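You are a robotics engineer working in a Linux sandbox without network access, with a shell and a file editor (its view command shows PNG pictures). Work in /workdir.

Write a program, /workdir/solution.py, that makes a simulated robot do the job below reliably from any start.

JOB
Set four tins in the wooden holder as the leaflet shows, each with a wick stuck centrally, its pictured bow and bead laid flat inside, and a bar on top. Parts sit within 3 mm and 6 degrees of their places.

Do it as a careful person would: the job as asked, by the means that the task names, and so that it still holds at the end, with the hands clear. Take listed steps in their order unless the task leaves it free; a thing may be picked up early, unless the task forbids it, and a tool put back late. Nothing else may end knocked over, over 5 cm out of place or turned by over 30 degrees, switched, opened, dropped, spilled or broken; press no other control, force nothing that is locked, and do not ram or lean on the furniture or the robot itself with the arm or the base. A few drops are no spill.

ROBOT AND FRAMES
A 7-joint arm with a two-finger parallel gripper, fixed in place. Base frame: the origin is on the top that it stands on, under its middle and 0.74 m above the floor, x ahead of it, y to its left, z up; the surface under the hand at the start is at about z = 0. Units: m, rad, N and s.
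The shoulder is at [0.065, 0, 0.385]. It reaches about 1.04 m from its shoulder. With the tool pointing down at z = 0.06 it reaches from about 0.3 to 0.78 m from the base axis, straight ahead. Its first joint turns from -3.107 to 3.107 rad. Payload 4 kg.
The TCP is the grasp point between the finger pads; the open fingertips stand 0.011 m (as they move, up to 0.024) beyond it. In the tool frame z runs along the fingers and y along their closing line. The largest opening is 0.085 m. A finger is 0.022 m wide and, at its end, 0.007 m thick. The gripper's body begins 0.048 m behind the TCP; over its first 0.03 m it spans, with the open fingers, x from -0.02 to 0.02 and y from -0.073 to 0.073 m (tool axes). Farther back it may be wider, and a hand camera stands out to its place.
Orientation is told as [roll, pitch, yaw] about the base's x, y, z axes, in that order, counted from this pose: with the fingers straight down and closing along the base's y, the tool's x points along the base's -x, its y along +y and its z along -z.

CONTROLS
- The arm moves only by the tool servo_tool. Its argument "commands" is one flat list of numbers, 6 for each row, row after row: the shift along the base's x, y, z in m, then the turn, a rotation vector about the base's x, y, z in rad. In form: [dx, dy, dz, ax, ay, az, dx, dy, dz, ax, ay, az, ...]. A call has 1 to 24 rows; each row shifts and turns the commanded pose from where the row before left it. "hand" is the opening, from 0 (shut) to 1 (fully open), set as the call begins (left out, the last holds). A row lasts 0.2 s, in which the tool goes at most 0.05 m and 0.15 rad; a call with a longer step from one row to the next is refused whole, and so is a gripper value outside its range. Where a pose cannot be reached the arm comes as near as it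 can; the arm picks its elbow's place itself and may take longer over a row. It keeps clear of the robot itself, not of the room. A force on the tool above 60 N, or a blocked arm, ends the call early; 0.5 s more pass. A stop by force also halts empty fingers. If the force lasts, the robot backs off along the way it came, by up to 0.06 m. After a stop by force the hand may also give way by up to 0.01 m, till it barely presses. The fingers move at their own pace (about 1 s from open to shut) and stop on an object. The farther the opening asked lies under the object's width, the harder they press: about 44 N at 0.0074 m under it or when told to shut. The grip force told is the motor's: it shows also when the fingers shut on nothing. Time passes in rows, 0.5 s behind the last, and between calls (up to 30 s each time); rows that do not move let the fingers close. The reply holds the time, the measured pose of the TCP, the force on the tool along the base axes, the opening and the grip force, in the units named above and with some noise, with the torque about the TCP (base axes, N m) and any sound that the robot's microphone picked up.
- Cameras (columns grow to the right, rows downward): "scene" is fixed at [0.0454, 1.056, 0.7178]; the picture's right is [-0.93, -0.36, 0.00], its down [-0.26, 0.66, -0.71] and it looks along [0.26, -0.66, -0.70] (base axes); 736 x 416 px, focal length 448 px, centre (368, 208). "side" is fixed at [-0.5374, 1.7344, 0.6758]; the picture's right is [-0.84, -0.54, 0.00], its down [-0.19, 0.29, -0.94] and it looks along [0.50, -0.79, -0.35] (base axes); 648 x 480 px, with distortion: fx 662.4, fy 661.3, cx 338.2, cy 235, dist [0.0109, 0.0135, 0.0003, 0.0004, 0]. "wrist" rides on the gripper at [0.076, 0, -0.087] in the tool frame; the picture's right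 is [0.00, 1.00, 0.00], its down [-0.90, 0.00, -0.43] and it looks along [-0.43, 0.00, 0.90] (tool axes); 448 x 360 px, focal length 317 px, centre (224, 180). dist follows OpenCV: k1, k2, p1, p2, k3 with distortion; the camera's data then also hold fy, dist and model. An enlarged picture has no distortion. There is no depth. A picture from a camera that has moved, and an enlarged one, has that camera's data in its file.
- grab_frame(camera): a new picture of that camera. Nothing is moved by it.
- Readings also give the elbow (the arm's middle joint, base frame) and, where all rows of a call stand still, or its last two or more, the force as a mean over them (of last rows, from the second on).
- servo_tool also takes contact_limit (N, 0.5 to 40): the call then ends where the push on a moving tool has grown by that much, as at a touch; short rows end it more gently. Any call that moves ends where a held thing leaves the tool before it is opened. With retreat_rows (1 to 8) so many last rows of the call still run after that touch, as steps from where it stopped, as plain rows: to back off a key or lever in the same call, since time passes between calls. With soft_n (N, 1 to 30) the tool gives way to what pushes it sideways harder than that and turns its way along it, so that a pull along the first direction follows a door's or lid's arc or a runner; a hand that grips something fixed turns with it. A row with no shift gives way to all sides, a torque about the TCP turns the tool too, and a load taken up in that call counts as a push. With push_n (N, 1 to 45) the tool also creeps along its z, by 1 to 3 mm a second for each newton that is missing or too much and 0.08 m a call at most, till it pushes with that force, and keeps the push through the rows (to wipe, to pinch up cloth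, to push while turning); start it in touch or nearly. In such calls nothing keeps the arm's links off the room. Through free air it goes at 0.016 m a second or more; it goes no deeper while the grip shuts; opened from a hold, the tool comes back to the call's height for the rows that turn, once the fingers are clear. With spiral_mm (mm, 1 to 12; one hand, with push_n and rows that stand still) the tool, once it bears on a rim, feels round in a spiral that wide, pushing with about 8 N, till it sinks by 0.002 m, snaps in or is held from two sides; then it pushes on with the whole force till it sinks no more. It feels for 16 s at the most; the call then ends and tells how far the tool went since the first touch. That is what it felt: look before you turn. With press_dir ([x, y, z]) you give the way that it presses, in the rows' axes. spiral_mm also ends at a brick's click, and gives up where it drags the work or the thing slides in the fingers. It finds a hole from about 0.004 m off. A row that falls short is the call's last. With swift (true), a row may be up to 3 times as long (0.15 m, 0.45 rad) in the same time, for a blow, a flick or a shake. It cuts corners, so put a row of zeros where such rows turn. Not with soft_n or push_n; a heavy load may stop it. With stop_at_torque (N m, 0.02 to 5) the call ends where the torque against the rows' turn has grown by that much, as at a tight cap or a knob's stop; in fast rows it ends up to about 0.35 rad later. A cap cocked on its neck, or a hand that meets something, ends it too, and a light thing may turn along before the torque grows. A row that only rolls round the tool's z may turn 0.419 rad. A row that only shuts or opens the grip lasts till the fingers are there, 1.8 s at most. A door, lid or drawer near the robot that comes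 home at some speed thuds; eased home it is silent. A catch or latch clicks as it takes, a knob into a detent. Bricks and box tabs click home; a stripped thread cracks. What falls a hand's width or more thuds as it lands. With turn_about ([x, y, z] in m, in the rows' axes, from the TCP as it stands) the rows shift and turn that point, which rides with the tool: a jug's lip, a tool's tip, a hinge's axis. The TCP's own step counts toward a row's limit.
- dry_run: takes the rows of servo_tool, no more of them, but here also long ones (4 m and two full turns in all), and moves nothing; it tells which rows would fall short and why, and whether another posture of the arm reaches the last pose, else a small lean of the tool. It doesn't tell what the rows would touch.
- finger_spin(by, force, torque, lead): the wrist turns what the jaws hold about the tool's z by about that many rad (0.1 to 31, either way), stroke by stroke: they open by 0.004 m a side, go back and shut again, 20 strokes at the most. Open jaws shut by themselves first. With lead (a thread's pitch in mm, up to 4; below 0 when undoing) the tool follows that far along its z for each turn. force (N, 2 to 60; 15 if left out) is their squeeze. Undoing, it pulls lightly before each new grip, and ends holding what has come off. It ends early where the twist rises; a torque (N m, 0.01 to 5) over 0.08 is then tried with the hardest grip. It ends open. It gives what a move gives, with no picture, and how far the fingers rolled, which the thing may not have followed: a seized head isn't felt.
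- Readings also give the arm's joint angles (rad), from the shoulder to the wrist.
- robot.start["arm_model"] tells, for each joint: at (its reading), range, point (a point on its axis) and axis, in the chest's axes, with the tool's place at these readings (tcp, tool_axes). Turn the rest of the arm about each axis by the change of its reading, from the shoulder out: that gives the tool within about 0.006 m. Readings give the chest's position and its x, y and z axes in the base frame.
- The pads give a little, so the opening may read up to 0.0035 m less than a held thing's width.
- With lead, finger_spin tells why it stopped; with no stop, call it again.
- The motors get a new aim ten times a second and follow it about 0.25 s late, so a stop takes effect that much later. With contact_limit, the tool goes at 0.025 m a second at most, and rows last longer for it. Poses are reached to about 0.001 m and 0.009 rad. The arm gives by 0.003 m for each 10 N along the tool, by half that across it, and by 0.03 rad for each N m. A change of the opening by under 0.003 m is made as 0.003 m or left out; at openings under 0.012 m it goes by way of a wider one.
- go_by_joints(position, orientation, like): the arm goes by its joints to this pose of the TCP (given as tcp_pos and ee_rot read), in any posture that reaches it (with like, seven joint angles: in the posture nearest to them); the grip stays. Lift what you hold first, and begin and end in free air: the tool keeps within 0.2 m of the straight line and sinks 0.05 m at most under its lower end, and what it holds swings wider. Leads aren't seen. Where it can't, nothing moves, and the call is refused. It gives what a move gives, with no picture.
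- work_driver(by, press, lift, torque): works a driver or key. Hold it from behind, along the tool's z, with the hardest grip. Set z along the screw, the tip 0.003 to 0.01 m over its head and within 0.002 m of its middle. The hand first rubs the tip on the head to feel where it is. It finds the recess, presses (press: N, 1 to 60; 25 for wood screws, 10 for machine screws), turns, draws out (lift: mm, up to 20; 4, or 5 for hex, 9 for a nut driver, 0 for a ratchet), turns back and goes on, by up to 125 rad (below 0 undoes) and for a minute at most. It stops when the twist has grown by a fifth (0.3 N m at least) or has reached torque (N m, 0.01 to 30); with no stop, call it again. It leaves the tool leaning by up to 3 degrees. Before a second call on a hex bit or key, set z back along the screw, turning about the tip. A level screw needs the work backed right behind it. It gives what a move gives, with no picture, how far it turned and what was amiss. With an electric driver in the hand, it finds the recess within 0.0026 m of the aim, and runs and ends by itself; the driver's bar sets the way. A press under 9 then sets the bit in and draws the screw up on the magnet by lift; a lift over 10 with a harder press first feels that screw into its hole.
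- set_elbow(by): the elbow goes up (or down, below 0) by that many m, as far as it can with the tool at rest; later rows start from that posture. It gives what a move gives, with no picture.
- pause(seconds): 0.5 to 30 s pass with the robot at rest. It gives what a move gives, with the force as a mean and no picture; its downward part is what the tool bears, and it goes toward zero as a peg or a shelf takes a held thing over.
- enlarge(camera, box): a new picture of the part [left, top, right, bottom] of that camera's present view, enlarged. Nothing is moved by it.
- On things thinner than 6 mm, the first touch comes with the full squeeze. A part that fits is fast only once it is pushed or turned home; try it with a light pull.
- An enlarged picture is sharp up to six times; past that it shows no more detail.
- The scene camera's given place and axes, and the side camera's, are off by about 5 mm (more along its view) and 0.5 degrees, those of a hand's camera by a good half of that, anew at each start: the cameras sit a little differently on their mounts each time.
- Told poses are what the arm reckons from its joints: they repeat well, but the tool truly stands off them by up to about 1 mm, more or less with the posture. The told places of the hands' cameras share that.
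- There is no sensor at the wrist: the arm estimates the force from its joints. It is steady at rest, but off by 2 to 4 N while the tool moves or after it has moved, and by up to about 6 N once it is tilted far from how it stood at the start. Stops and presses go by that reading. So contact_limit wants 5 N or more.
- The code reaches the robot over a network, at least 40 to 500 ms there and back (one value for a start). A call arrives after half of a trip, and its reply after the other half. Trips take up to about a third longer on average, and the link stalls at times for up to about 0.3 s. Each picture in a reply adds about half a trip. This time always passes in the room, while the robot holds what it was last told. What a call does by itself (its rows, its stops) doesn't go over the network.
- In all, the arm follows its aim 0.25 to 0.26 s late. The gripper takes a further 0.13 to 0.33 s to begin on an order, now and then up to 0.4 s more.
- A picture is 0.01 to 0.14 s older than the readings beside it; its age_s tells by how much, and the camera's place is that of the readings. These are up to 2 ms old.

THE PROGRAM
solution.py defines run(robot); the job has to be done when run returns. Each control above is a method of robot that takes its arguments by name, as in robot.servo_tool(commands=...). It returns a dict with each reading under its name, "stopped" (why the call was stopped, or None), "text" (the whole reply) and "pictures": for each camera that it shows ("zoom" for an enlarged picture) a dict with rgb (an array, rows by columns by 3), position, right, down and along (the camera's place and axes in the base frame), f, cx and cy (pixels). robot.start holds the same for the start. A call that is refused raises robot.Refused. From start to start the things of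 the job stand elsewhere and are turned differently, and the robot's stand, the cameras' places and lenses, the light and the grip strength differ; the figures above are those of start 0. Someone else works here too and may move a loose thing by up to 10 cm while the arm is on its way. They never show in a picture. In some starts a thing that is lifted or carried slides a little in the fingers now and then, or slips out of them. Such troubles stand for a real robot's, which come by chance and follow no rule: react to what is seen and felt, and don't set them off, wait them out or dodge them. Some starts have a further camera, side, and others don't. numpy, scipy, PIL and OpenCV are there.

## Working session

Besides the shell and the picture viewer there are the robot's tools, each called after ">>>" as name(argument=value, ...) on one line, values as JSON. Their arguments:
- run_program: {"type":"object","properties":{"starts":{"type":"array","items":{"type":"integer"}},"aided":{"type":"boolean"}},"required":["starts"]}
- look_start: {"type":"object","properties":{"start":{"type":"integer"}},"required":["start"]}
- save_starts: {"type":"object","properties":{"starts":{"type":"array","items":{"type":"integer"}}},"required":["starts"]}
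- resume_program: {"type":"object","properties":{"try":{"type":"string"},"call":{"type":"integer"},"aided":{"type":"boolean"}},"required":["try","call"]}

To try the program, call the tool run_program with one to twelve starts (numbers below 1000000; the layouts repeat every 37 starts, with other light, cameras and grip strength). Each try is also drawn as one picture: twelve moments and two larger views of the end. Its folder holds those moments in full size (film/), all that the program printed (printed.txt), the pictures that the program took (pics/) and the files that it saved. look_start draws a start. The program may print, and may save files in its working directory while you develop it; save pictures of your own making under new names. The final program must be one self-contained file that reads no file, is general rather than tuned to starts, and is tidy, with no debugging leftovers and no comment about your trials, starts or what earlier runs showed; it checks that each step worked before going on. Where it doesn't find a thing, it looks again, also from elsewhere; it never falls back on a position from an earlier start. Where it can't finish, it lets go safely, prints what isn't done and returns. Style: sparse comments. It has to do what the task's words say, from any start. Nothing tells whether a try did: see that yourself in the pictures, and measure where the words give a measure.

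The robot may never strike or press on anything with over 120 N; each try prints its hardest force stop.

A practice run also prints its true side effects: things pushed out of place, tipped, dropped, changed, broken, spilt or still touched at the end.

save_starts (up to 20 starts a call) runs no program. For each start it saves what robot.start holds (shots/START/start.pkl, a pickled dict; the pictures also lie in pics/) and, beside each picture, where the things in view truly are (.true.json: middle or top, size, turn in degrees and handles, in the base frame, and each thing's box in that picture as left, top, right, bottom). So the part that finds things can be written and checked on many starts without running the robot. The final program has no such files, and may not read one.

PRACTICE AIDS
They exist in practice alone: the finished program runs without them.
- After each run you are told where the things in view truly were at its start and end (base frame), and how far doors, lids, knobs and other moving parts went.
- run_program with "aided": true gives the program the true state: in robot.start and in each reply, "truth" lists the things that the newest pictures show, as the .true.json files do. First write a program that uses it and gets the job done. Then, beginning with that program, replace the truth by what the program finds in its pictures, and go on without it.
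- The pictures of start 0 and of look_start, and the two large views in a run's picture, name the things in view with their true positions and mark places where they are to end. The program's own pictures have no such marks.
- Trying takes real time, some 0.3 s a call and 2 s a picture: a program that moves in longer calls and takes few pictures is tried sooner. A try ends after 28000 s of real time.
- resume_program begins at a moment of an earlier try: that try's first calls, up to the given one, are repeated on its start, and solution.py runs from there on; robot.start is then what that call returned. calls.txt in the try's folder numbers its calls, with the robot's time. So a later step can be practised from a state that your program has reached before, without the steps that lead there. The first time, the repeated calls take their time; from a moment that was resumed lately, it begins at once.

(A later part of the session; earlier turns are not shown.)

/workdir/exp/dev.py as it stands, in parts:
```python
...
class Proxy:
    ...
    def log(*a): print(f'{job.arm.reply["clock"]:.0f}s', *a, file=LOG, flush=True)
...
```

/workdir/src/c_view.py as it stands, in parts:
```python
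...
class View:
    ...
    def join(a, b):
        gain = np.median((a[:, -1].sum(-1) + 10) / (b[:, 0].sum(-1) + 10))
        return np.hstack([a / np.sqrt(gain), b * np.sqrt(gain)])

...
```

View /workdir/pics/leaf6.png

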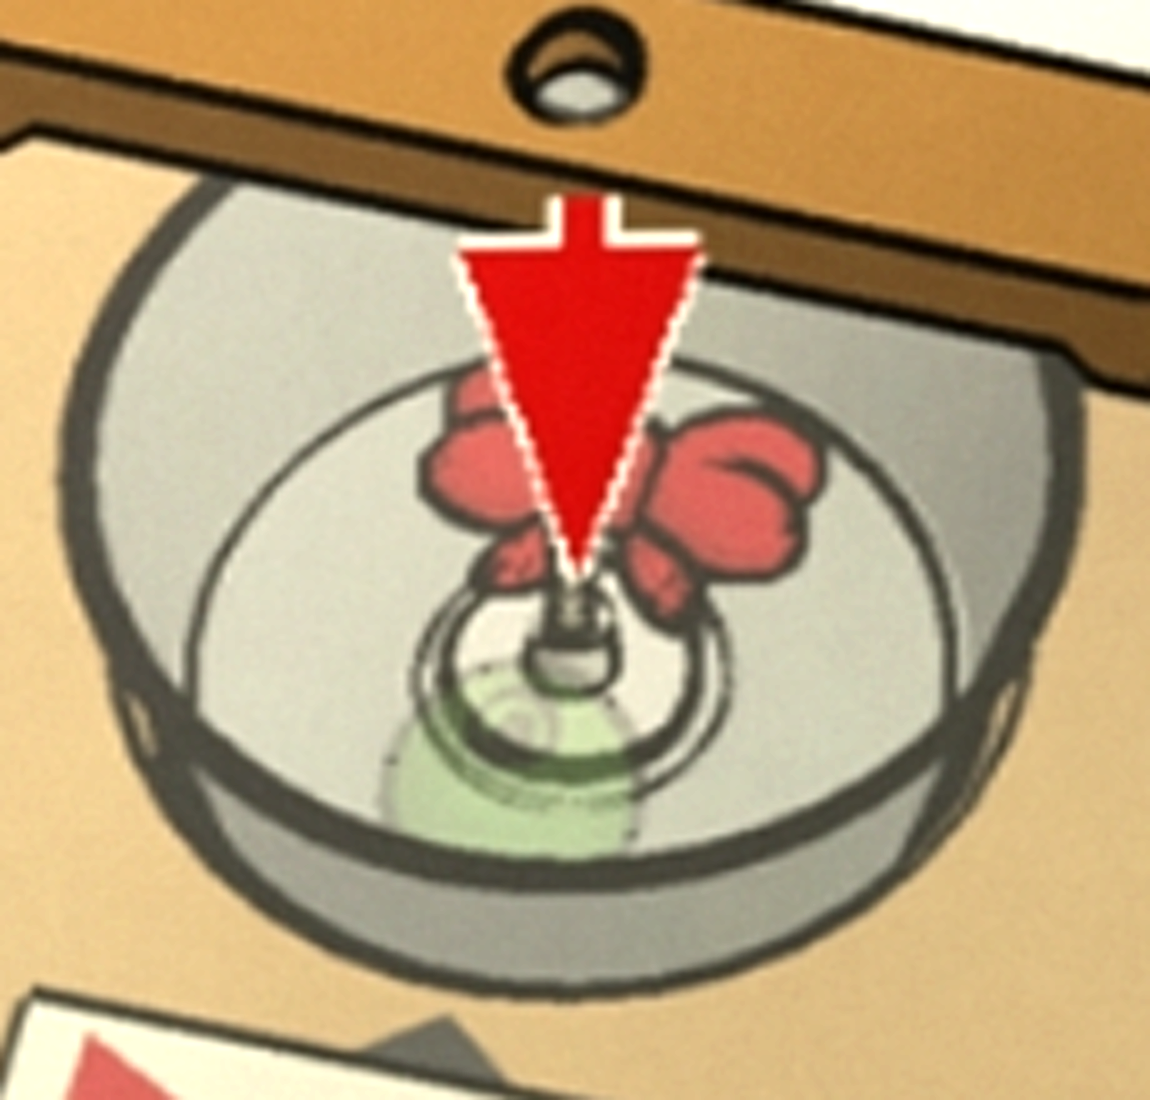

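```bash
cd /workdir && python - <<'E'
import re,glob,numpy as np
np.set_printoptions(suppress=True,precision=1,linewidth=200)
from scipy.spatial.transform import Rotation as R
def trace(f):
    T=[]
    for l in open(f):
        m=re.match(r'(\d+) (\d+)s (\w+) (\d+) \[(.*?)\] -> \[(.*?)\] \[(.*?)\] q \[(.*?)\] F \[(.*?)\] (\S+)(.*)',l)
        if m: T.append(dict(n=int(m[1]),t=int(m[2]),rows=int(m[4]),cmd=np.array(m[5].split(),float),p=np.array(m[6].split(),float),r=np.array(m[7].split(),float),F=np.array(m[9].split(),float),gap=float(m[10]),stop=m[11]))
    return T
for run in sorted(glob.glob('runs/094*')+glob.glob('runs/088*')):
    T=trace(run+'/trace.txt'); L=[(int(l.split('s')[0]),l.split()[-1]=='True') for l in open(run+'/log.txt') if ' lifts ' in l]
    for t,ok in L:
        i=max(i for i,c in enumerate(T) if c['t']<=t and c['rows']==12 and not c['cmd'].any()) if any(c['t']<=t and c['rows']==12 and not c['cmd'].any() for c in T) else None
        if i is None or t-T[i]['t']>15: continue
        j=max(j for j in range(i) if T[j]['gap']>0.005)+1
        if abs(T[j]['p'][:2]-T[i]['p'][:2]).max()<5: continue
        ax=lambda c:R.from_euler('xyz',c['r']/1000).as_matrix()[2,:2]*1000
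        print(run[5:],t,'OK  ' if ok else 'FAIL','grip',ax(T[j]),'touch-grip',ax(T[i-2])-ax(T[j]),'press-grip',ax(T[i])-ax(T[j]),'dF',T[i]['F']-T[i-2]['F'],'dp',T[i]['p']-T[i-2]['p'],T[i-1]['cmd'][2],'gap',T[j+1]['gap'],T[i]['gap'])
E
```

```text
088_start1 442 FAIL grip [0. 2.] touch-grip [-2. -2.] press-grip [-2. -2.] dF [0. 0. 3.] dp [0.1 0.2 0. ] -1.5 gap 0.0023 0.0023
088_start1 496 FAIL grip [0. 2.] touch-grip [-9. -0.] press-grip [-9. -0.] dF [ 0. -1.  4.] dp [0.  0.2 0.1] -1.9 gap 0.0023 0.0023
088_start1 516 FAIL grip [0. 2.] touch-grip [-9. -0.] press-grip [-9. -0.] dF [-1. -1.  5.] dp [0.1 0.2 0. ] -2.3 gap 0.0023 0.0023
088_start1 592 FAIL grip [0. 2.] touch-grip [-9. -0.] press-grip [-9. -0.] dF [-1. -1.  7.] dp [0.1 0.1 0.1] -2.7 gap 0.0023 0.0023
088_start1 695 FAIL grip [-0. -2.] touch-grip [0. 0.] press-grip [0. 0.] dF [ 0. -1.  5.] dp [0.1 0.1 0.1] -1.5 gap 0.0023 0.0023
088_start1 718 OK   grip [-0. -2.] touch-grip [0. 0.] press-grip [0. 0.] dF [ 0. -1.  5.] dp [0.1 0.2 0. ] -1.9 gap 0.0023 0.0023
088_start1 773 OK   grip [2. 4.] touch-grip [-4. -0.] press-grip [-2. -2.] dF [-1. -1.  4.] dp [0.  0.1 0. ] -1.5 gap 0.0023 0.0023
088_start1 1064 FAIL grip [-2. -2.] touch-grip [2. 4.] press-grip [0. 4.] dF [0. 0. 2.] dp [0.2 0.2 0.1] -1.5 gap 0.0023 0.0023
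088_start1 1104 FAIL grip [-2. -2.] touch-grip [2. 4.] press-grip [2. 4.] dF [ 0. -1.  4.] dp [0.1 0.1 0.1] -1.9 gap 0.0023 0.0023
088_start1 1123 FAIL grip [-2. -2.] touch-grip [2. 4.] press-grip [2. 4.] dF [ 0. -1.  4.] dp [0.2 0.1 0. ] -2.3 gap 0.0023 0.0023
088_start1 1184 FAIL grip [-2. -2.] touch-grip [2. 4.] press-grip [2. 4.] dF [ 0. -2.  7.] dp [0.1 0.2 0. ] -2.7 gap 0.0023 0.0023
088_start1 1305 FAIL grip [-2. -2.] touch-grip [2. 2.] press-grip [2. 2.] dF [-1. -1.  5.] dp [0.2 0.1 0. ] -1.5 gap 0.0023 0.0023
088_start1 1344 FAIL grip [-2. -2.] touch-grip [2. 2.] press-grip [0. 4.] dF [-1.  0.  4.] dp [0. 0. 0.] -1.9 gap 0.0023 0.0023
088_start1 1408 FAIL grip [-2. -2.] touch-grip [2. 2.] press-grip [2. 2.] dF [-1. -1.  5.] dp [0.2 0.1 0.1] -2.3 gap 0.0023 0.0023
088_start1 1440 FAIL grip [-2. -2.] touch-grip [2. 2.] press-grip [2. 2.] dF [-1. -2.  7.] dp [0.2 0.2 0. ] -2.7 gap 0.0023 0.0023
088_start1 1520 OK   grip [-0. -2.] touch-grip [0. 0.] press-grip [0. 0.] dF [ 0. -1.  2.] dp [0. 0. 0.] -1.5 gap 0.0023 0.0023
088_start1 1769 OK   grip [0. 2.] touch-grip [-0. -2.] press-grip [-2. -2.] dF [0. 0. 2.] dp [0.1 0.2 0. ] -1.5 gap 0.0023 0.0023
088_start14 305 FAIL grip [-2.  0.] touch-grip [ 2. -7.] press-grip [ 2. -7.] dF [1. 0. 4.] dp [-0.1 -0.2  0.1] -1.5 gap 0.0023 0.0023
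088_start14 351 OK   grip [-2.  0.] touch-grip [ 2. -7.] press-grip [ 2. -7.] dF [-1. -1.  3.] dp [-0.3  0.6 -0.4] -1.9 gap 0.0023 0.0023
088_start14 477 FAIL grip [-3. -7.] touch-grip [-0. 11.] press-grip [-2.  9.] dF [0. 1. 3.] dp [-0.1 -0.3  0.1] -1.5 gap 0.0023 0.0023
088_start14 504 OK   grip [-3. -7.] touch-grip [-0. 11.] press-grip [-0. 11.] dF [ 0. -1.  4.] dp [ 0.2  0.4 -0.1] -1.9 gap 0.0023 0.0023
088_start14 639 FAIL grip [-2.  0.] touch-grip [ 9. -0.] press-grip [6. 2.] dF [-1.  0.  2.] dp [ 0.1 -0.5 -0.2] -1.5 gap 0.0023 0.0023
088_start14 700 OK   grip [-2.  0.] touch-grip [5. 2.] press-grip [5. 2.] dF [-0. -1.  4.] dp [0.1 0.3 0.1] -1.9 gap 0.0023 0.0023
088_start14 774 OK   grip [2. 0.] touch-grip [-2.  0.] press-grip [-2.  0.] dF [0. 0. 2.] dp [ 0.   0.1 -0.1] -1.5 gap 0.0023 0.0023
088_start16 541 OK   grip [4. 2.] touch-grip [-2.  0.] press-grip [-2.  0.] dF [0. 0. 3.] dp [0.1 0.1 0. ] -1.5 gap 0.0023 0.0023
088_start16 632 OK   grip [ 0. -2.] touch-grip [ 5. -5.] press-grip [ 3. -5.] dF [-1. -1.  2.] dp [0.1 0.  0. ] -1.5 gap 0.0023 0.0023
088_start16 711 FAIL grip [ 0. -2.] touch-grip [-0.  4.] press-grip [-2.  4.] dF [-1. -1.  2.] dp [0.2 0.  0. ] -1.5 gap 0.0023 0.0023
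088_start16 797 FAIL grip [ 0. -2.] touch-grip [-0.  4.] press-grip [-2.  6.] dF [ 1. -1.  5.] dp [0.  0.1 0. ] -1.9 gap 0.0023 0.0023
088_start16 853 OK   grip [ 0. -2.] touch-grip [-5.  7.] press-grip [-5.  7.] dF [-1. -1.  4.] dp [ 0.1 -0.1 -0.1] -2.3 gap 0.0023 0.0023
088_start16 1043 OK   grip [2. 3.] touch-grip [2. 1.] press-grip [0. 1.] dF [ 0. -0.  3.] dp [0.1 0.  0. ] -1.5 gap 0.0023 0.0023
088_start19 351 FAIL grip [-3. -1.] touch-grip [2. 1.] press-grip [2. 3.] dF [ 1. -1.  3.] dp [-0.2  0.   0.1] -1.5 gap 0.0023 0.0023
088_start19 394 OK   grip [-3. -1.] touch-grip [2. 1.] press-grip [2. 1.] dF [ 0. -2.  4.] dp [ 0.   0.1 -0.1] -1.9 gap 0.0023 0.0023
088_start19 474 OK   grip [ 0. -4.] touch-grip [-5.  9.] press-grip [-4.  9.] dF [-1. -1.  4.] dp [ 0.2  0.1 -0.2] -1.5 gap 0.0023 0.0023
088_start19 548 OK   grip [5. 4.] touch-grip [ 2. -3.] press-grip [ 0. -2.] dF [ 0. -1.  3.] dp [ 0.   0.1 -0.1] -1.5 gap 0.0023 0.0023
088_start19 635 OK   grip [-2.  0.] touch-grip [-3.  5.] press-grip [-3.  5.] dF [1. 0. 2.] dp [0.1 0.2 0. ] -1.5 gap 0.0023 0.0023
088_start19 4051 FAIL grip [ 2. -2.] touch-grip [0. 2.] press-grip [0. 2.] dF [ 0. -1.  4.] dp [0. 0. 0.] -1.5 gap 0.0023 0.0023
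088_start19 4076 FAIL grip [ 2. -2.] touch-grip [-2.  2.] press-grip [0. 2.] dF [ 0. -1.  4.] dp [0.1 0.1 0. ] -1.9 gap 0.0023 0.0023
088_start19 4114 OK   grip [ 2. -2.] touch-grip [-2.  2.] press-grip [0. 2.] dF [ 0. -1.  3.] dp [0.1 0.2 0. ] -2.3 gap 0.0023 0.0023
088_start2 438 OK   grip [-3.  0.] touch-grip [12.  3.] press-grip [10.  3.] dF [0. 0. 3.] dp [0.3 0.1 0. ] -1.5 gap 0.0024 0.0024
088_start2 515 OK   grip [-1. -2.] touch-grip [-4.  6.] press-grip [-3.  6.] dF [-1. -1.  4.] dp [0.2 0.  0. ] -1.5 gap 0.0024 0.0024
088_start2 640 OK   grip [ 3. -2.] touch-grip [-3. -0.] press-grip [-3. -0.] dF [-2. -1.  4.] dp [0.2 0.  0. ] -1.5 gap 0.0024 0.0024
088_start2 713 OK   grip [ 2. -2.] touch-grip [-2. -1.] press-grip [-2. -1.] dF [-0.  0.  5.] dp [ 0.1  0.2 -0.1] -1.5 gap 0.0024 0.0024
088_start4 395 OK   grip [ 3. -1.] touch-grip [-2. 16.] press-grip [-2. 15.] dF [ 0. -1.  4.] dp [0.2 0.3 0. ] -1.5 gap 0.0023 0.0023
088_start4 460 OK   grip [-2. -2.] touch-grip [2. 2.] press-grip [4. 2.] dF [-0. -1.  3.] dp [0.1 0.  0. ] -1.5 gap 0.0023 0.0023
088_start4 535 OK   grip [5. 0.] touch-grip [0. 3.] press-grip [0. 3.] dF [ 0. -1.  2.] dp [0.  0.1 0. ] -1.5 gap 0.0023 0.0023
088_start4 640 OK   grip [-2.  4.] touch-grip [-5.  3.] press-grip [-5.  3.] dF [0. 0. 3.] dp [0.1 0.  0. ] -1.5 gap 0.0023 0.0023
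094_start14 310 FAIL grip [ 2. -7.] touch-grip [-2.  2.] press-grip [-0.  2.] dF [-1. -2.  8.] dp [-0.2  0.   0.1] -5.0 gap 0.0023 0.0023
094_start14 357 OK   grip [ 2. -7.] touch-grip [-0.  2.] press-grip [-2.  3.] dF [ 1. -3. 14.] dp [-0.1  1.  -0.2] -8.0 gap 0.0023 0.0023
094_start14 483 OK   grip [ 2. -2.] touch-grip [-9.  4.] press-grip [-9.  4.] dF [-1. -2.  9.] dp [ 0.   0.  -0.1] -5.0 gap 0.0023 0.0023
094_start14 524 FAIL grip [-2.  3.] touch-grip [ 4. -1.] press-grip [ 7. -1.] dF [-1. -3. 10.] dp [ 0.3  0.3 -0.1] -5.0 gap 0.0023 0.0023
094_start14 556 FAIL grip [-2.  3.] touch-grip [ 5. -1.] press-grip [4. 1.] dF [-1. -3. 15.] dp [0.  0.8 0.2] -8.0 gap 0.0023 0.0023
094_start14 574 OK   grip [-2.  3.] touch-grip [ 5. -1.] press-grip [4. 0.] dF [-1. -3. 16.] dp [-0.1  0.5 -0.1] -8.0 gap 0.0023 0.0023
094_start14 661 FAIL grip [ 0. -6.] touch-grip [0. 1.] press-grip [2. 1.] dF [-0. -3. 11.] dp [-0.1  0.7  0.2] -5.0 gap 0.0023 0.0023
094_start14 702 FAIL grip [ 0. -6.] touch-grip [0. 1.] press-grip [-2.  1.] dF [-1. -3. 16.] dp [ 0.   0.5 -0.1] -8.0 gap 0.0023 0.0023
094_start14 739 FAIL grip [ 0. -6.] touch-grip [-3.  1.] press-grip [-5.  0.] dF [-0. -3. 15.] dp [ 0.   0.4 -0.1] -8.0 gap 0.0023 0.0023
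094_start14 903 FAIL grip [-5. -4.] touch-grip [-0. 14.] press-grip [ 2. 12.] dF [-1. -3. 10.] dp [0.3 0.4 0.1] -5.0 gap 0.0023 0.0023
094_start14 945 OK   grip [-5. -4.] touch-grip [ 0. 12.] press-grip [ 0. 12.] dF [-2. -4. 15.] dp [ 0.1  1.  -0.2] -8.0 gap 0.0023 0.0023
094_start16 593 OK   grip [1. 3.] touch-grip [-1.  1.] press-grip [-1.  3.] dF [-2. -0. 11.] dp [ 0.4  0.1 -0.2] -5.0 gap 0.0023 0.0023
094_start16 965 OK   grip [2. 3.] touch-grip [ 0. -2.] press-grip [ 1. -2.] dF [-2. -1. 11.] dp [ 0.3  0.  -0.2] -5.0 gap 0.0023 0.0023
094_start16 1121 OK   grip [0. 0.] touch-grip [-4. -2.] press-grip [-2. -2.] dF [-1.  1. 12.] dp [0.4 0.1 0. ] -5.0 gap 0.0023 0.0023
094_start16 1385 FAIL grip [-5.  5.] touch-grip [0. 0.] press-grip [ 2. -7.] dF [-2. -1. 12.] dp [ 0.4  0.1 -0.3] -5.0 gap 0.0023 0.0023
094_start16 1410 OK   grip [-5.  5.] touch-grip [ 3. -7.] press-grip [ 2. -8.] dF [-3.  1. 13.] dp [ 0.2 -0.2 -3.8] -8.0 gap 0.0023 0.0023
094_start18 370 FAIL grip [-2. -0.] touch-grip [-7.  5.] press-grip [-7.  7.] dF [ 0. -3.  9.] dp [0.1 0.4 0. ] -5.0 gap 0.0024 0.0024
094_start18 392 OK   grip [-2. -0.] touch-grip [-7.  5.] press-grip [-9.  7.] dF [-0. -3. 15.] dp [-0.3  1.3 -0.4] -8.0 gap 0.0024 0.0024
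094_start18 497 FAIL grip [-2.  2.] touch-grip [ 4. -2.] press-grip [4. 0.] dF [-1. -2.  9.] dp [0.1 0.2 0. ] -5.0 gap 0.0024 0.0024
094_start18 540 FAIL grip [-2.  2.] touch-grip [9. 4.] press-grip [7. 4.] dF [-1. -2. 13.] dp [-0.2  0.2 -0.1] -8.0 gap 0.0024 0.0024
094_start18 607 OK   grip [-2.  2.] touch-grip [16.  5.] press-grip [16.  7.] dF [-1. -3. 13.] dp [-0.1  0.6 -0.3] -8.0 gap 0.0024 0.0024
094_start18 758 FAIL grip [-2.  2.] touch-grip [ 4. -4.] press-grip [ 4. -6.] dF [-2. -3. 10.] dp [0.2 0.2 0.3] -5.0 gap 0.0024 0.0024
094_start18 786 OK   grip [-2.  2.] touch-grip [ 4. -4.] press-grip [-2. -4.] dF [-2. -2. 15.] dp [ 0.5  1.  -0.5] -8.0 gap 0.0024 0.0024
094_start18 935 OK   grip [ 2. -5.] touch-grip [-2.  5.] press-grip [-4.  7.] dF [ 0. -2. 10.] dp [0.  0.2 0. ] -5.0 gap 0.0024 0.0024
094_start19 344 OK   grip [2. 2.] touch-grip [-4. -0.] press-grip [-2.  2.] dF [-0. -3.  9.] dp [-0.2  0.1  0. ] -5.0 gap 0.0023 0.0023
094_start19 1177 FAIL grip [0. 2.] touch-grip [-3. -0.] press-grip [-7.  2.] dF [0. 1. 6.] dp [ 0.1  0.8 -0.6] -5.0 gap 0.0023 0.0023
094_start19 1253 FAIL grip [0. 2.] touch-grip [-3. -0.] press-grip [-9.  5.] dF [ 0. -0. 11.] dp [ 1.7  1.2 -0.7] -8.0 gap 0.0023 0.0023
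094_start19 1338 FAIL grip [0. 2.] touch-grip [-4. -0.] press-grip [-14.   5.] dF [-1.  1. 10.] dp [ 1.   1.9 -1.4] -8.0 gap 0.0023 0.0023
094_start19 1464 FAIL grip [5. 1.] touch-grip [-3. -1.] press-grip [-8.  1.] dF [-1.  1.  6.] dp [ 0.3  0.2 -0.8] -5.0 gap 0.0023 0.0023
094_start19 1544 FAIL grip [5. 1.] touch-grip [-3. -1.] press-grip [-10.   3.] dF [ 0. -1. 10.] dp [ 0.9  2.5 -0.9] -8.0 gap 0.0023 0.0023
094_start19 1633 FAIL grip [5. 1.] touch-grip [-3. -1.] press-grip [-8.  2.] dF [ 1.  1. 12.] dp [ 1.1  1.5 -0.9] -8.0 gap 0.0023 0.0023
094_start19 1760 OK   grip [-0.  0.] touch-grip [7. 2.] press-grip [4. 4.] dF [1. 0. 5.] dp [ 0.5  0.6 -0.6] -5.0 gap 0.0023 0.0023
094_start19 2262 FAIL grip [-2.  0.] touch-grip [9. 2.] press-grip [ 5. -2.] dF [ 0. -1.  6.] dp [ 0.6  0.4 -0.7] -5.0 gap 0.0023 0.0023
094_start19 2320 FAIL grip [-2.  0.] touch-grip [ 9. -2.] press-grip [-2.  2.] dF [ 0. -1.  7.] dp [ 1.9  1.8 -1.5] -8.0 gap 0.0023 0.0023
094_start19 2408 FAIL grip [-2.  0.] touch-grip [0. 4.] press-grip [-5.  7.] dF [ 0. -1. 11.] dp [ 1.   1.5 -0.7] -8.0 gap 0.0023 0.0023
094_start19 2548 OK   grip [-0.  0.] touch-grip [-4.  0.] press-grip [-7.  4.] dF [ 0. -1.  5.] dp [-0.1  1.  -0.2] -5.0 gap 0.0023 0.0023
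094_start4 368 OK   grip [-3. -0.] touch-grip [1. 5.] press-grip [3. 5.] dF [ 0. -3. 10.] dp [ 0.   0.2 -0.1] -5.0 gap 0.0023 0.0023
094_start4 425 OK   grip [0. 3.] touch-grip [ 2. -5.] press-grip [ 3. -5.] dF [-1. -3.  9.] dp [ 0.1  0.1 -0.1] -5.0 gap 0.0023 0.0023
094_start4 474 OK   grip [2. 0.] touch-grip [-7. -2.] press-grip [-5. -3.] dF [-2. -2.  9.] dp [ 0.1  0.2 -0.1] -5.0 gap 0.0023 0.0023
094_start7 521 OK   grip [2. 5.] touch-grip [-4. -1.] press-grip [-2. -2.] dF [-0. -3. 11.] dp [ 0.1  0.2 -0.1] -5.0 gap 0.0023 0.0023
094_start7 576 OK   grip [ 2. -0.] touch-grip [-3.  0.] press-grip [-2. -2.] dF [-1. -3. 10.] dp [0.1 0.2 0. ] -5.0 gap 0.0023 0.0023
094_start7 653 OK   grip [ 2. -2.] touch-grip [0. 0.] press-grip [2. 0.] dF [-2. -2. 11.] dp [0.2 0.3 0.1] -5.0 gap 0.0023 0.0023
```

```bash
cd /workdir && python - <<'E'
import re,glob,numpy as np,collections
out=collections.defaultdict(list)
for f in sorted(sum([glob.glob(f'runs/{r}_start*/log.txt') for r in ['070','071','077','082','088','094']],[])):
    s='';cur=None;ax=None
    for l in open(f):
        m=re.search(r'PLAN (\S+) (\w+) \[\s*(\S+)\s+(\S+)\s+(\S+?)\s*\]',l)
        if m and m[2]=='wick' and m[1]!='None': cur=float(m[5]); first=True
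        if ' W press_again' in l: cur=None
        m=re.search(r'look #\d+ wick .* ax \[\s*(\S+)\s+(\S+)',l)
        if m: ax=(float(m[1]),float(m[2]))
        if ' lifts ' in l and cur is not None:
            if first: s+=f' z{cur:.0f}({ax[0]*100:.0f},{ax[1]*100:.0f})'.replace('-0','0'); first=False
            s+=l.split()[-1][0]
    out[int(f.split('start')[1].split('/')[0])].append(f[5:8]+s)
for k in sorted(out): print(k,' | '.join(out[k]))
E
cat exp/stick.py | head -40; cat exp/bond.py | head -50
```

```text
0 071 z0(-1,-1)T z0(-1,0)T z0(0,0)T z0(0,1)T
1 071 z0(-1,0)T z0(0,1)T z0(0,0)T z0(0,1)T | 088 z0(0,0)FFFF z0(0,1)FT z0(0,0)T z0(-1,0)FFFF z0(0,1)FFFF z0(0,1)T z0(0,1)T
2 070 z0(0,0)T z0(0,1)T z0(0,0)T z0(0,0)T | 088 z0(1,1)T z0(-1,0)T z0(0,0)T z0(-1,0)T
3 070 z0(0,1)T z0(0,1)T z0(0,1)FFT z0(0,1)T
4 071 z0(-1,0)T z0(0,0)T z0(-1,-1)T z0(0,1)T | 088 z0(-2,0)T z0(0,0)T z0(-1,0)T z0(0,0)T | 094 z0(-1,1)T z0(1,0)T z0(-1,0)T
5 070 z0(0,1)T z0(0,1)T z0(-1,0)T z0(0,0)T
6 070 z0(-1,1)T z0(0,1)T z0(-1,1)T z0(0,1)T
7 071 | 094 z0(0,0)T z0(0,-1)T z0(-1,1)T
8 070 z0(0,0)T z0(-1,0)T z0(-1,0)T z0(1,-1)T
9 071
10 070 z0(0,0)T z0(1,1)FT z0(0,0)F z0(0,1)T z0(0,1)T
11 071 z0(1,2)T z0(0,1)T z0(0,0)T z0(0,1)T
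12 077 z0(0,0)T z0(-1,1)T z0(0,1)T z0(1,0)FFFT
13 077 z0(0,1)T z0(0,0)T z0(0,1)FT z0(0,0)T | 082 z0(-1,0)T z0(0,0)T z0(-1,0)T z0(-1,0)FFFT
14 077 z0(0,0)T z0(-1,1)T z0(0,1)T z0(0,2)T | 082 z0(-1,0)T z0(0,0)T z0(0,0)T z0(-1,2)T | 088 z0(0,0)FT z0(-1,1)FT z0(0,1)FT z0(-1,1)T | 094 z0(-1,0)FT z8(0,0)T z0(0,0)T z0(0,1)FFT z8(0,0)T z0(-1,1)FFF z0(-2,0)FT z8(-1,0)T
15 077 z0(0,1)T z0(-1,0)T z0(-1,0)T z0(-1,0)FT
16 077 z0(0,0)T z0(0,-1)T z0(-1,-1)T z0(1,0)T | 082 z0(0,0)T z0(0,1)T z0(-1,-3)T z0(0,1)T | 088 z0(0,0)T z0(1,-1)T z0(-1,0)FFT z0(1,1)T | 094 z0(0,0)T z8(0,0)FT z0(0,-1)T z0(0,-1)T z8(0,0)T z0(0,0)FT
17 077 z0(0,1)FT z0(0,0)T z0(1,1)T z0(0,0)T | 082 z0(0,1)T z0(0,-1)T z0(0,1)T z0(0,0)T
18 082 z0(1,0)FFT z7(0,1)T z0(0,1)T | 094 z0(0,0)FT z6(0,1)FFT z0(0,1)FT z0(-1,0)T z8(0,0)FT z8(1,0)T
19 082 z0(0,0)FT z0(0,-1)T z0(0,1)FFFF z0(1,0)T z0(0,0)T | 088 z0(0,0)FT z0(-1,-1)T z0(0,1)T z0(-1,0)T z0(0,0)FFT | 094 z0(0,0)T z0(0,0)T z0(0,0)FFF z0(0,0)FFF z0(0,1)T z0(-1,2)FFF z0(0,0)T
def experiment(job,log):
    arm=job.arm
    def test(tin,tag):
        low=arm.pose
        arm.shift(0.011*UP,0.004)
        view=[job.close_up(tin.middle,0.042)]
        raised,left=(fit_tin(view,replace(tin,foot=tin.foot+by),(0.002,0.001)) for by in (arm.pose.p-low.p,0.0))
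        log('TEST',tag,raised.score>left.score,round(raised.score,2),round(left.score,2),'drift',(arm.pose.p-low.p)*1000)
        return raised.score>left.score
    for k in range(4):
        job.take(job.loose('wick',k),k)
        wick,tin=job.held,job.done['tin'][k]
        foot,_=job.carry_over(k,0.035)
        job.update(tin,job.look_at(tin))
        goal=job.line_up(at_height(tin.foot,foot[2]),None,0.003)
        job.approach(goal,-UP,0.004); job.feel(-0.01*UP); goal=Pose(at_height(goal.p,arm.pose.p[2]),goal.axes)
        arm.shift(0.003*UP)
        for d in (0.001,0.002,0.0035,0.005,0.007,0.009,0.002,0.002):
            job.approach(goal,-UP,0.003); f=arm.force[2]
            arm.shift(-(0.003+d)*UP,0.001); arm.rest(12)
            log('depth',d,'F',round(arm.force[2]-f,1),arm.force,'z',round((arm.pose.p[2]-goal.p[2])*1000,1))
            arm.shift(max(d,0)*UP,0.001)
            test(tin,d)
        job.feel(goal.p-0.001*UP-arm.pose.p)
        job.let_go(0.014); wick.placed=True; wick.foot=foot; job.done['wick'][k]=wick
def experiment(job,log):
    global WICK_OUT
    arm=job.arm; k=2; X=unit(job.holder.yaw)
    job.world.palette.holder=job.holder
    job.take(job.loose('wick',k),k); job.carry_over(k,0.035); part=job.held; tin=job.done['tin'][k]
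    job.sight(k); base=job.line_up(job.aim('wick',k)+0.002*X); out=[]
    for off in (-0.006,-0.003,0.0,0.006,0.0):
        job.close_in(base.moved(off*X+0.003*UP)); job.feel(-0.009*UP); out.append(f'{off*1000:.0f}:{arm.pose.p[2]*1000:.2f}'); arm.shift(0.004*UP)
    log('HEIGHTS',*out)
    def press(mm,rows=12):
        F0=arm.force.copy(); z0=arm.pose.p[2]
        arm.shift(-mm/1000*UP,0.001); arm.rest(rows); log('press',mm,'dF',arm.force-F0,'dz',round((arm.pose.p[2]-z0)*1000,2))
        if mm>2: arm.shift((mm-1.5)/1000*UP,0.001)
    def shear(sign):
        top=arm.pose; job.release(0.006); job.sight(k); rel=(job.foot-tin.foot)@X*1000
        low=top.moved((0.008+0.004+tip_reach(0.0023)-top.p[2])*UP)
        job.approach(low,-UP,0.0); arm.open_to(0.0); arm.rest(2)
        way=sign*X; p0=arm.pose.p; F0=arm.force.copy(); out=[]
        def t(): return (job.refit(tin,[job.close_up(tin.middle,0.038)]).foot-job.world.pocket(k))@X*1000
        out.append(f'rel{rel:.1f} tin{t():.1f}')
        for i in range(8):
            arm.shift(0.001*way); arm.rest(2); out.append(f'{(arm.pose.p-p0)@X*1000:.1f}/{t():.1f}/{(arm.force-F0)@X:.0f}')
        log('SHEAR',*out)
        arm.shift(-0.008*way+(arm.pose.p-p0)-0.001*way,0.001); arm.open_to(0.008); arm.rest(2)
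        top=Pose(at_height(arm.pose.p,top.p[2]),top.axes)
        job.approach(top,-UP,0.0); arm.open_to(0.0); arm.rest(2); job.sight(k)
        job.held=part; s=job.look_at(replace(job.in_hand(),foot=at_height(job.in_hand().foot,0.008))); job.foot=s.foot
    WICK_OUT=-0.002
    job.foot=job.touch_down(k)
    for mm,sign in ((8,1),(1.5,-1),(8,-1),(1.5,1)):
        press(mm); r=job.lifts_tin(k)
        if not r: job.feel(-0.012*UP); continue
        shear(sign)
```

```bash
cd /workdir && cat exp/bead3.py exp/bead4.py | cut -c1-260; for r in 072 073 074 075 076 078 079 080 081; do echo "== $r"; grep -hE "RES|TRIAL|BEAD|V[0-9]" runs/${r}_start*/log.txt | cut -c1-170 | head -14; done
```

```text
def experiment(job, log):
    for k in range(4):
        job.inspect(k)
        for _ in range(7):
            try:
                if job.put('bead',k): break
            except Trouble as t:
                log('W trouble',t)
                if not job.unload(): job.look_again()
        job.inspect(k)
def experiment(job, log):
    arm=job.arm; W=job.world
    bead=job.loose('bead',0)[0]
    job.take([bead],None); job.park()
    side=min(all_round(),key=lambda s:strain(Pose(bead.foot,tool_axes(s)))+0.1*abs(Pose(bead.foot,tool_axes(s)).twist))
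    arm.open_to(0.0); p=pad_on(bead.foot+0.03*unit(side+1.57),tool_axes(side),0.0)
    job.travel(p.moved(0.03*UP)); job.approach(p,-UP,0.004); job.feel(-0.008*UP)
    z0=arm.pose.p[2]-p.p[2]; log('W bench',z0*1000); arm.shift(0.04*UP)
    V=[(1.5,3.4,4,11),(0.3,2.0,4,11),(-1.2,0.3,4,11),(1.5,3.4,8,11),(1.5,3.4,4,13.2),(0.3,1.0,4,11)]
    tilt=0
    for i in range(42):
        below,drop,by,ask=np.array(V[i%len(V)])/1000
        try:
            if tilt>5: bead.flat=False; job.stand_up(bead)
            def pose(): return pad_on(bead.foot+(BEAD_MID-below+z0)*UP-0.0025*unit(side),tool_axes(side),0.0148,-PAD_HALF)
            arm.open_to(0.022); job.travel(pose().backed(0.03)); job.update(bead,job.look_at(bead)); t0=job.true(bead)
            job.approach(pose(),-UP,0.0); low=arm.pose; e=(low.p-pose().p)[2]
            arm.open_to(ask); arm.rest(2); g=arm.gap
            arm.shift(0.03*UP,0.01); arm.rest(10); job.close_up(bead.middle+0.03*UP,0.03); t1=job.true(replace(bead)); g1=arm.gap
            job.approach(low.moved(drop*UP),-UP,0.0); d=(arm.pose.p-low.p)[2]
            job.release(by); g2=arm.gap
            arm.shift(0.012*UP,0.003); arm.shift(0.018*UP)
            was=bead.foot; seen=job.look_at(bead); t2=job.true(seen); tilt=int(t2.split()[-1])
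            if seen.score>0.5: job.update(bead,seen)
            log('W trial',V[i%len(V)],'ez %.1f drop %.1f gaps %.1f %.1f %.1f'%(e*1000,d*1000,g*1000,g1*1000,g2*1000),'tilts',t0.split()[-1],t1.split()[-1],tilt,'moved',Frame(was,side).into(seen.foot)*1000)
        except Trouble as t:
            log('W trouble',t); tilt=99; job.look_again(); bead=job.loose('bead',0)[0]
== 072
== 073
== 074
== 075
== 076
== 078
== 079
== 080
== 081
```

```bash
cd /workdir && grep -l "W trial" runs/*/log.txt; grep -h "W trial" runs/*/log.txt | cut -d' ' -f4- | sort | cut -c1-130 | head -60
```

```text
runs/081_start17/log.txt
(-1.2, 0.3, 4, 11) ez -0.3 drop -0.1 gaps 12.8 12.8 16.8 tilts 0 7 0 moved [0.31 2.17]
(-1.2, 0.3, 4, 11) ez -0.3 drop 0.1 gaps 12.5 12.5 16.8 tilts 0 1 0 moved [-0.21  0.82]
(-1.2, 0.3, 4, 11) ez -0.3 drop 0.4 gaps 12.8 12.8 16.8 tilts 0 1 0 moved [0.56 1.09]
(-1.2, 0.3, 4, 11) ez -0.4 drop 0.6 gaps 12.5 12.5 16.8 tilts 0 1 0 moved [-0.05  0.58]
(-1.2, 0.3, 4, 11) ez 0.1 drop 0.6 gaps 11.9 11.9 16.5 tilts 0 0 0 moved [0.85 0.29]
(-1.2, 0.3, 4, 11) ez 0.2 drop -0.1 gaps 12.5 12.5 16.5 tilts 0 3 0 moved [0.02 1.29]
(-1.2, 0.3, 4, 11) ez 0.3 drop 0.1 gaps 11.9 11.9 16.5 tilts 0 1 0 moved [0.27 1.32]
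(0.3, 1.0, 4, 11) ez -0.0 drop 0.8 gaps 13.6 13.6 17.7 tilts 0 4 0 moved [-0.01  1.17]
(0.3, 1.0, 4, 11) ez -0.2 drop 1.2 gaps 13.6 13.6 17.7 tilts 0 3 0 moved [-0.1  0.4]
(0.3, 1.0, 4, 11) ez -0.5 drop 0.5 gaps 13.6 13.6 17.7 tilts 0 2 0 moved [0.19 0.4 ]
(0.3, 1.0, 4, 11) ez -0.6 drop 1.2 gaps 13.9 13.9 17.7 tilts 0 0 0 moved [-0.48  0.94]
(0.3, 1.0, 4, 11) ez 0.2 drop 0.7 gaps 13.3 13.3 17.7 tilts 0 2 0 moved [-0.64  0.67]
(0.3, 1.0, 4, 11) ez 0.3 drop 1.4 gaps 13.6 13.6 17.7 tilts 0 3 0 moved [0.02 1.25]
(0.3, 1.0, 4, 11) ez 0.4 drop 0.7 gaps 13.6 13.6 17.7 tilts 0 3 0 moved [0.15 1.01]
(0.3, 2.0, 4, 11) ez -0.0 drop 1.4 gaps 13.3 13.3 17.7 tilts 0 1 0 moved [0.77 0.47]
(0.3, 2.0, 4, 11) ez -0.0 drop 1.7 gaps 13.3 13.3 17.1 tilts 0 6 0 moved [ 0.62 -0.12]
(0.3, 2.0, 4, 11) ez -0.0 drop 2.0 gaps 13.6 13.6 17.7 tilts 0 1 0 moved [-1.02  0.51]
(0.3, 2.0, 4, 11) ez -0.1 drop 2.1 gaps 13.6 13.6 17.7 tilts 1 3 0 moved [0.   0.23]
(0.3, 2.0, 4, 11) ez -0.4 drop 2.5 gaps 13.6 13.6 18.0 tilts 0 1 0 moved [0.17 0.72]
(0.3, 2.0, 4, 11) ez 0.1 drop 1.9 gaps 13.6 13.6 17.7 tilts 0 0 0 moved [0.23 1.16]
(0.3, 2.0, 4, 11) ez 0.3 drop 2.1 gaps 12.8 12.8 17.1 tilts 0 0 0 moved [0.56 0.47]
(1.5, 3.4, 4, 11) ez -0.0 drop 3.1 gaps 13.9 13.9 18.0 tilts 0 1 38 moved [0.12 3.02]
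(1.5, 3.4, 4, 11) ez -0.1 drop 3.5 gaps 13.9 13.9 18.0 tilts 0 5 38 moved [ 0.54 -0.72]
(1.5, 3.4, 4, 11) ez -0.3 drop 3.2 gaps 13.6 13.6 17.7 tilts 0 2 0 moved [-0.36  0.89]
(1.5, 3.4, 4, 11) ez 0.2 drop 3.5 gaps 14.5 14.5 18.3 tilts 0 2 38 moved [0.66 3.35]
(1.5, 3.4, 4, 11) ez 0.2 drop 3.7 gaps 13.9 13.9 18.0 tilts 0 1 38 moved [ 0.51 -2.  ]
(1.5, 3.4, 4, 11) ez 0.3 drop 3.3 gaps 13.9 13.9 18.0 tilts 0 2 0 moved [-1.08  1.14]
(1.5, 3.4, 4, 11) ez 0.4 drop 3.7 gaps 13.9 13.9 18.0 tilts 0 0 1 moved [-0.13  1.34]
(1.5, 3.4, 4, 13.2) ez -0.0 drop 3.4 gaps 14.5 14.5 19.1 tilts 0 1 38 moved [ 3.2  -3.53]
(1.5, 3.4, 4, 13.2) ez -0.3 drop 3.4 gaps 14.5 14.5 18.3 tilts 0 1 73 moved [0.26 4.42]
(1.5, 3.4, 4, 13.2) ez -0.4 drop 3.1 gaps 13.9 13.9 18.0 tilts 0 3 38 moved [-1.88 -1.4 ]
(1.5, 3.4, 4, 13.2) ez 0.1 drop 3.8 gaps 13.9 13.9 18.0 tilts 0 2 38 moved [-2.93 -2.75]
(1.5, 3.4, 4, 13.2) ez 0.3 drop 3.9 gaps 13.9 13.9 18.0 tilts 0 3 106 moved [-7.43 -9.12]
(1.5, 3.4, 4, 13.2) ez 0.4 drop 3.6 gaps 14.5 14.5 18.3 tilts 0 3 38 moved [-0.04  5.87]
(1.5, 3.4, 4, 13.2) ez 0.5 drop 3.7 gaps 14.5 14.5 18.3 tilts 0 1 71 moved [ 0.47 -4.21]
(1.5, 3.4, 8, 11) ez -0.0 drop 3.2 gaps 13.9 13.9 22.0 tilts 0 2 32 moved [-2.22  1.93]
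(1.5, 3.4, 8, 11) ez -0.0 drop 3.9 gaps 13.9 13.9 22.0 tilts 0 5 34 moved [-2.43 -0.17]
(1.5, 3.4, 8, 11) ez -0.4 drop 3.0 gaps 13.9 13.9 22.0 tilts 0 0 33 moved [-1.59 -0.5 ]
(1.5, 3.4, 8, 11) ez -0.5 drop 3.2 gaps 13.9 13.9 22.0 tilts 0 5 38 moved [-0.07 -0.6 ]
(1.5, 3.4, 8, 11) ez 0.1 drop 3.2 gaps 13.9 13.9 22.0 tilts 0 2 73 moved [ 9.3  -1.61]
(1.5, 3.4, 8, 11) ez 0.4 drop 3.4 gaps 13.9 13.9 22.0 tilts 0 1 38 moved [-0.06 -3.88]
(1.5, 3.4, 8, 11) ez 0.6 drop 3.2 gaps 13.6 13.6 22.0 tilts 0 3 85 moved [0.04 0.31]
```

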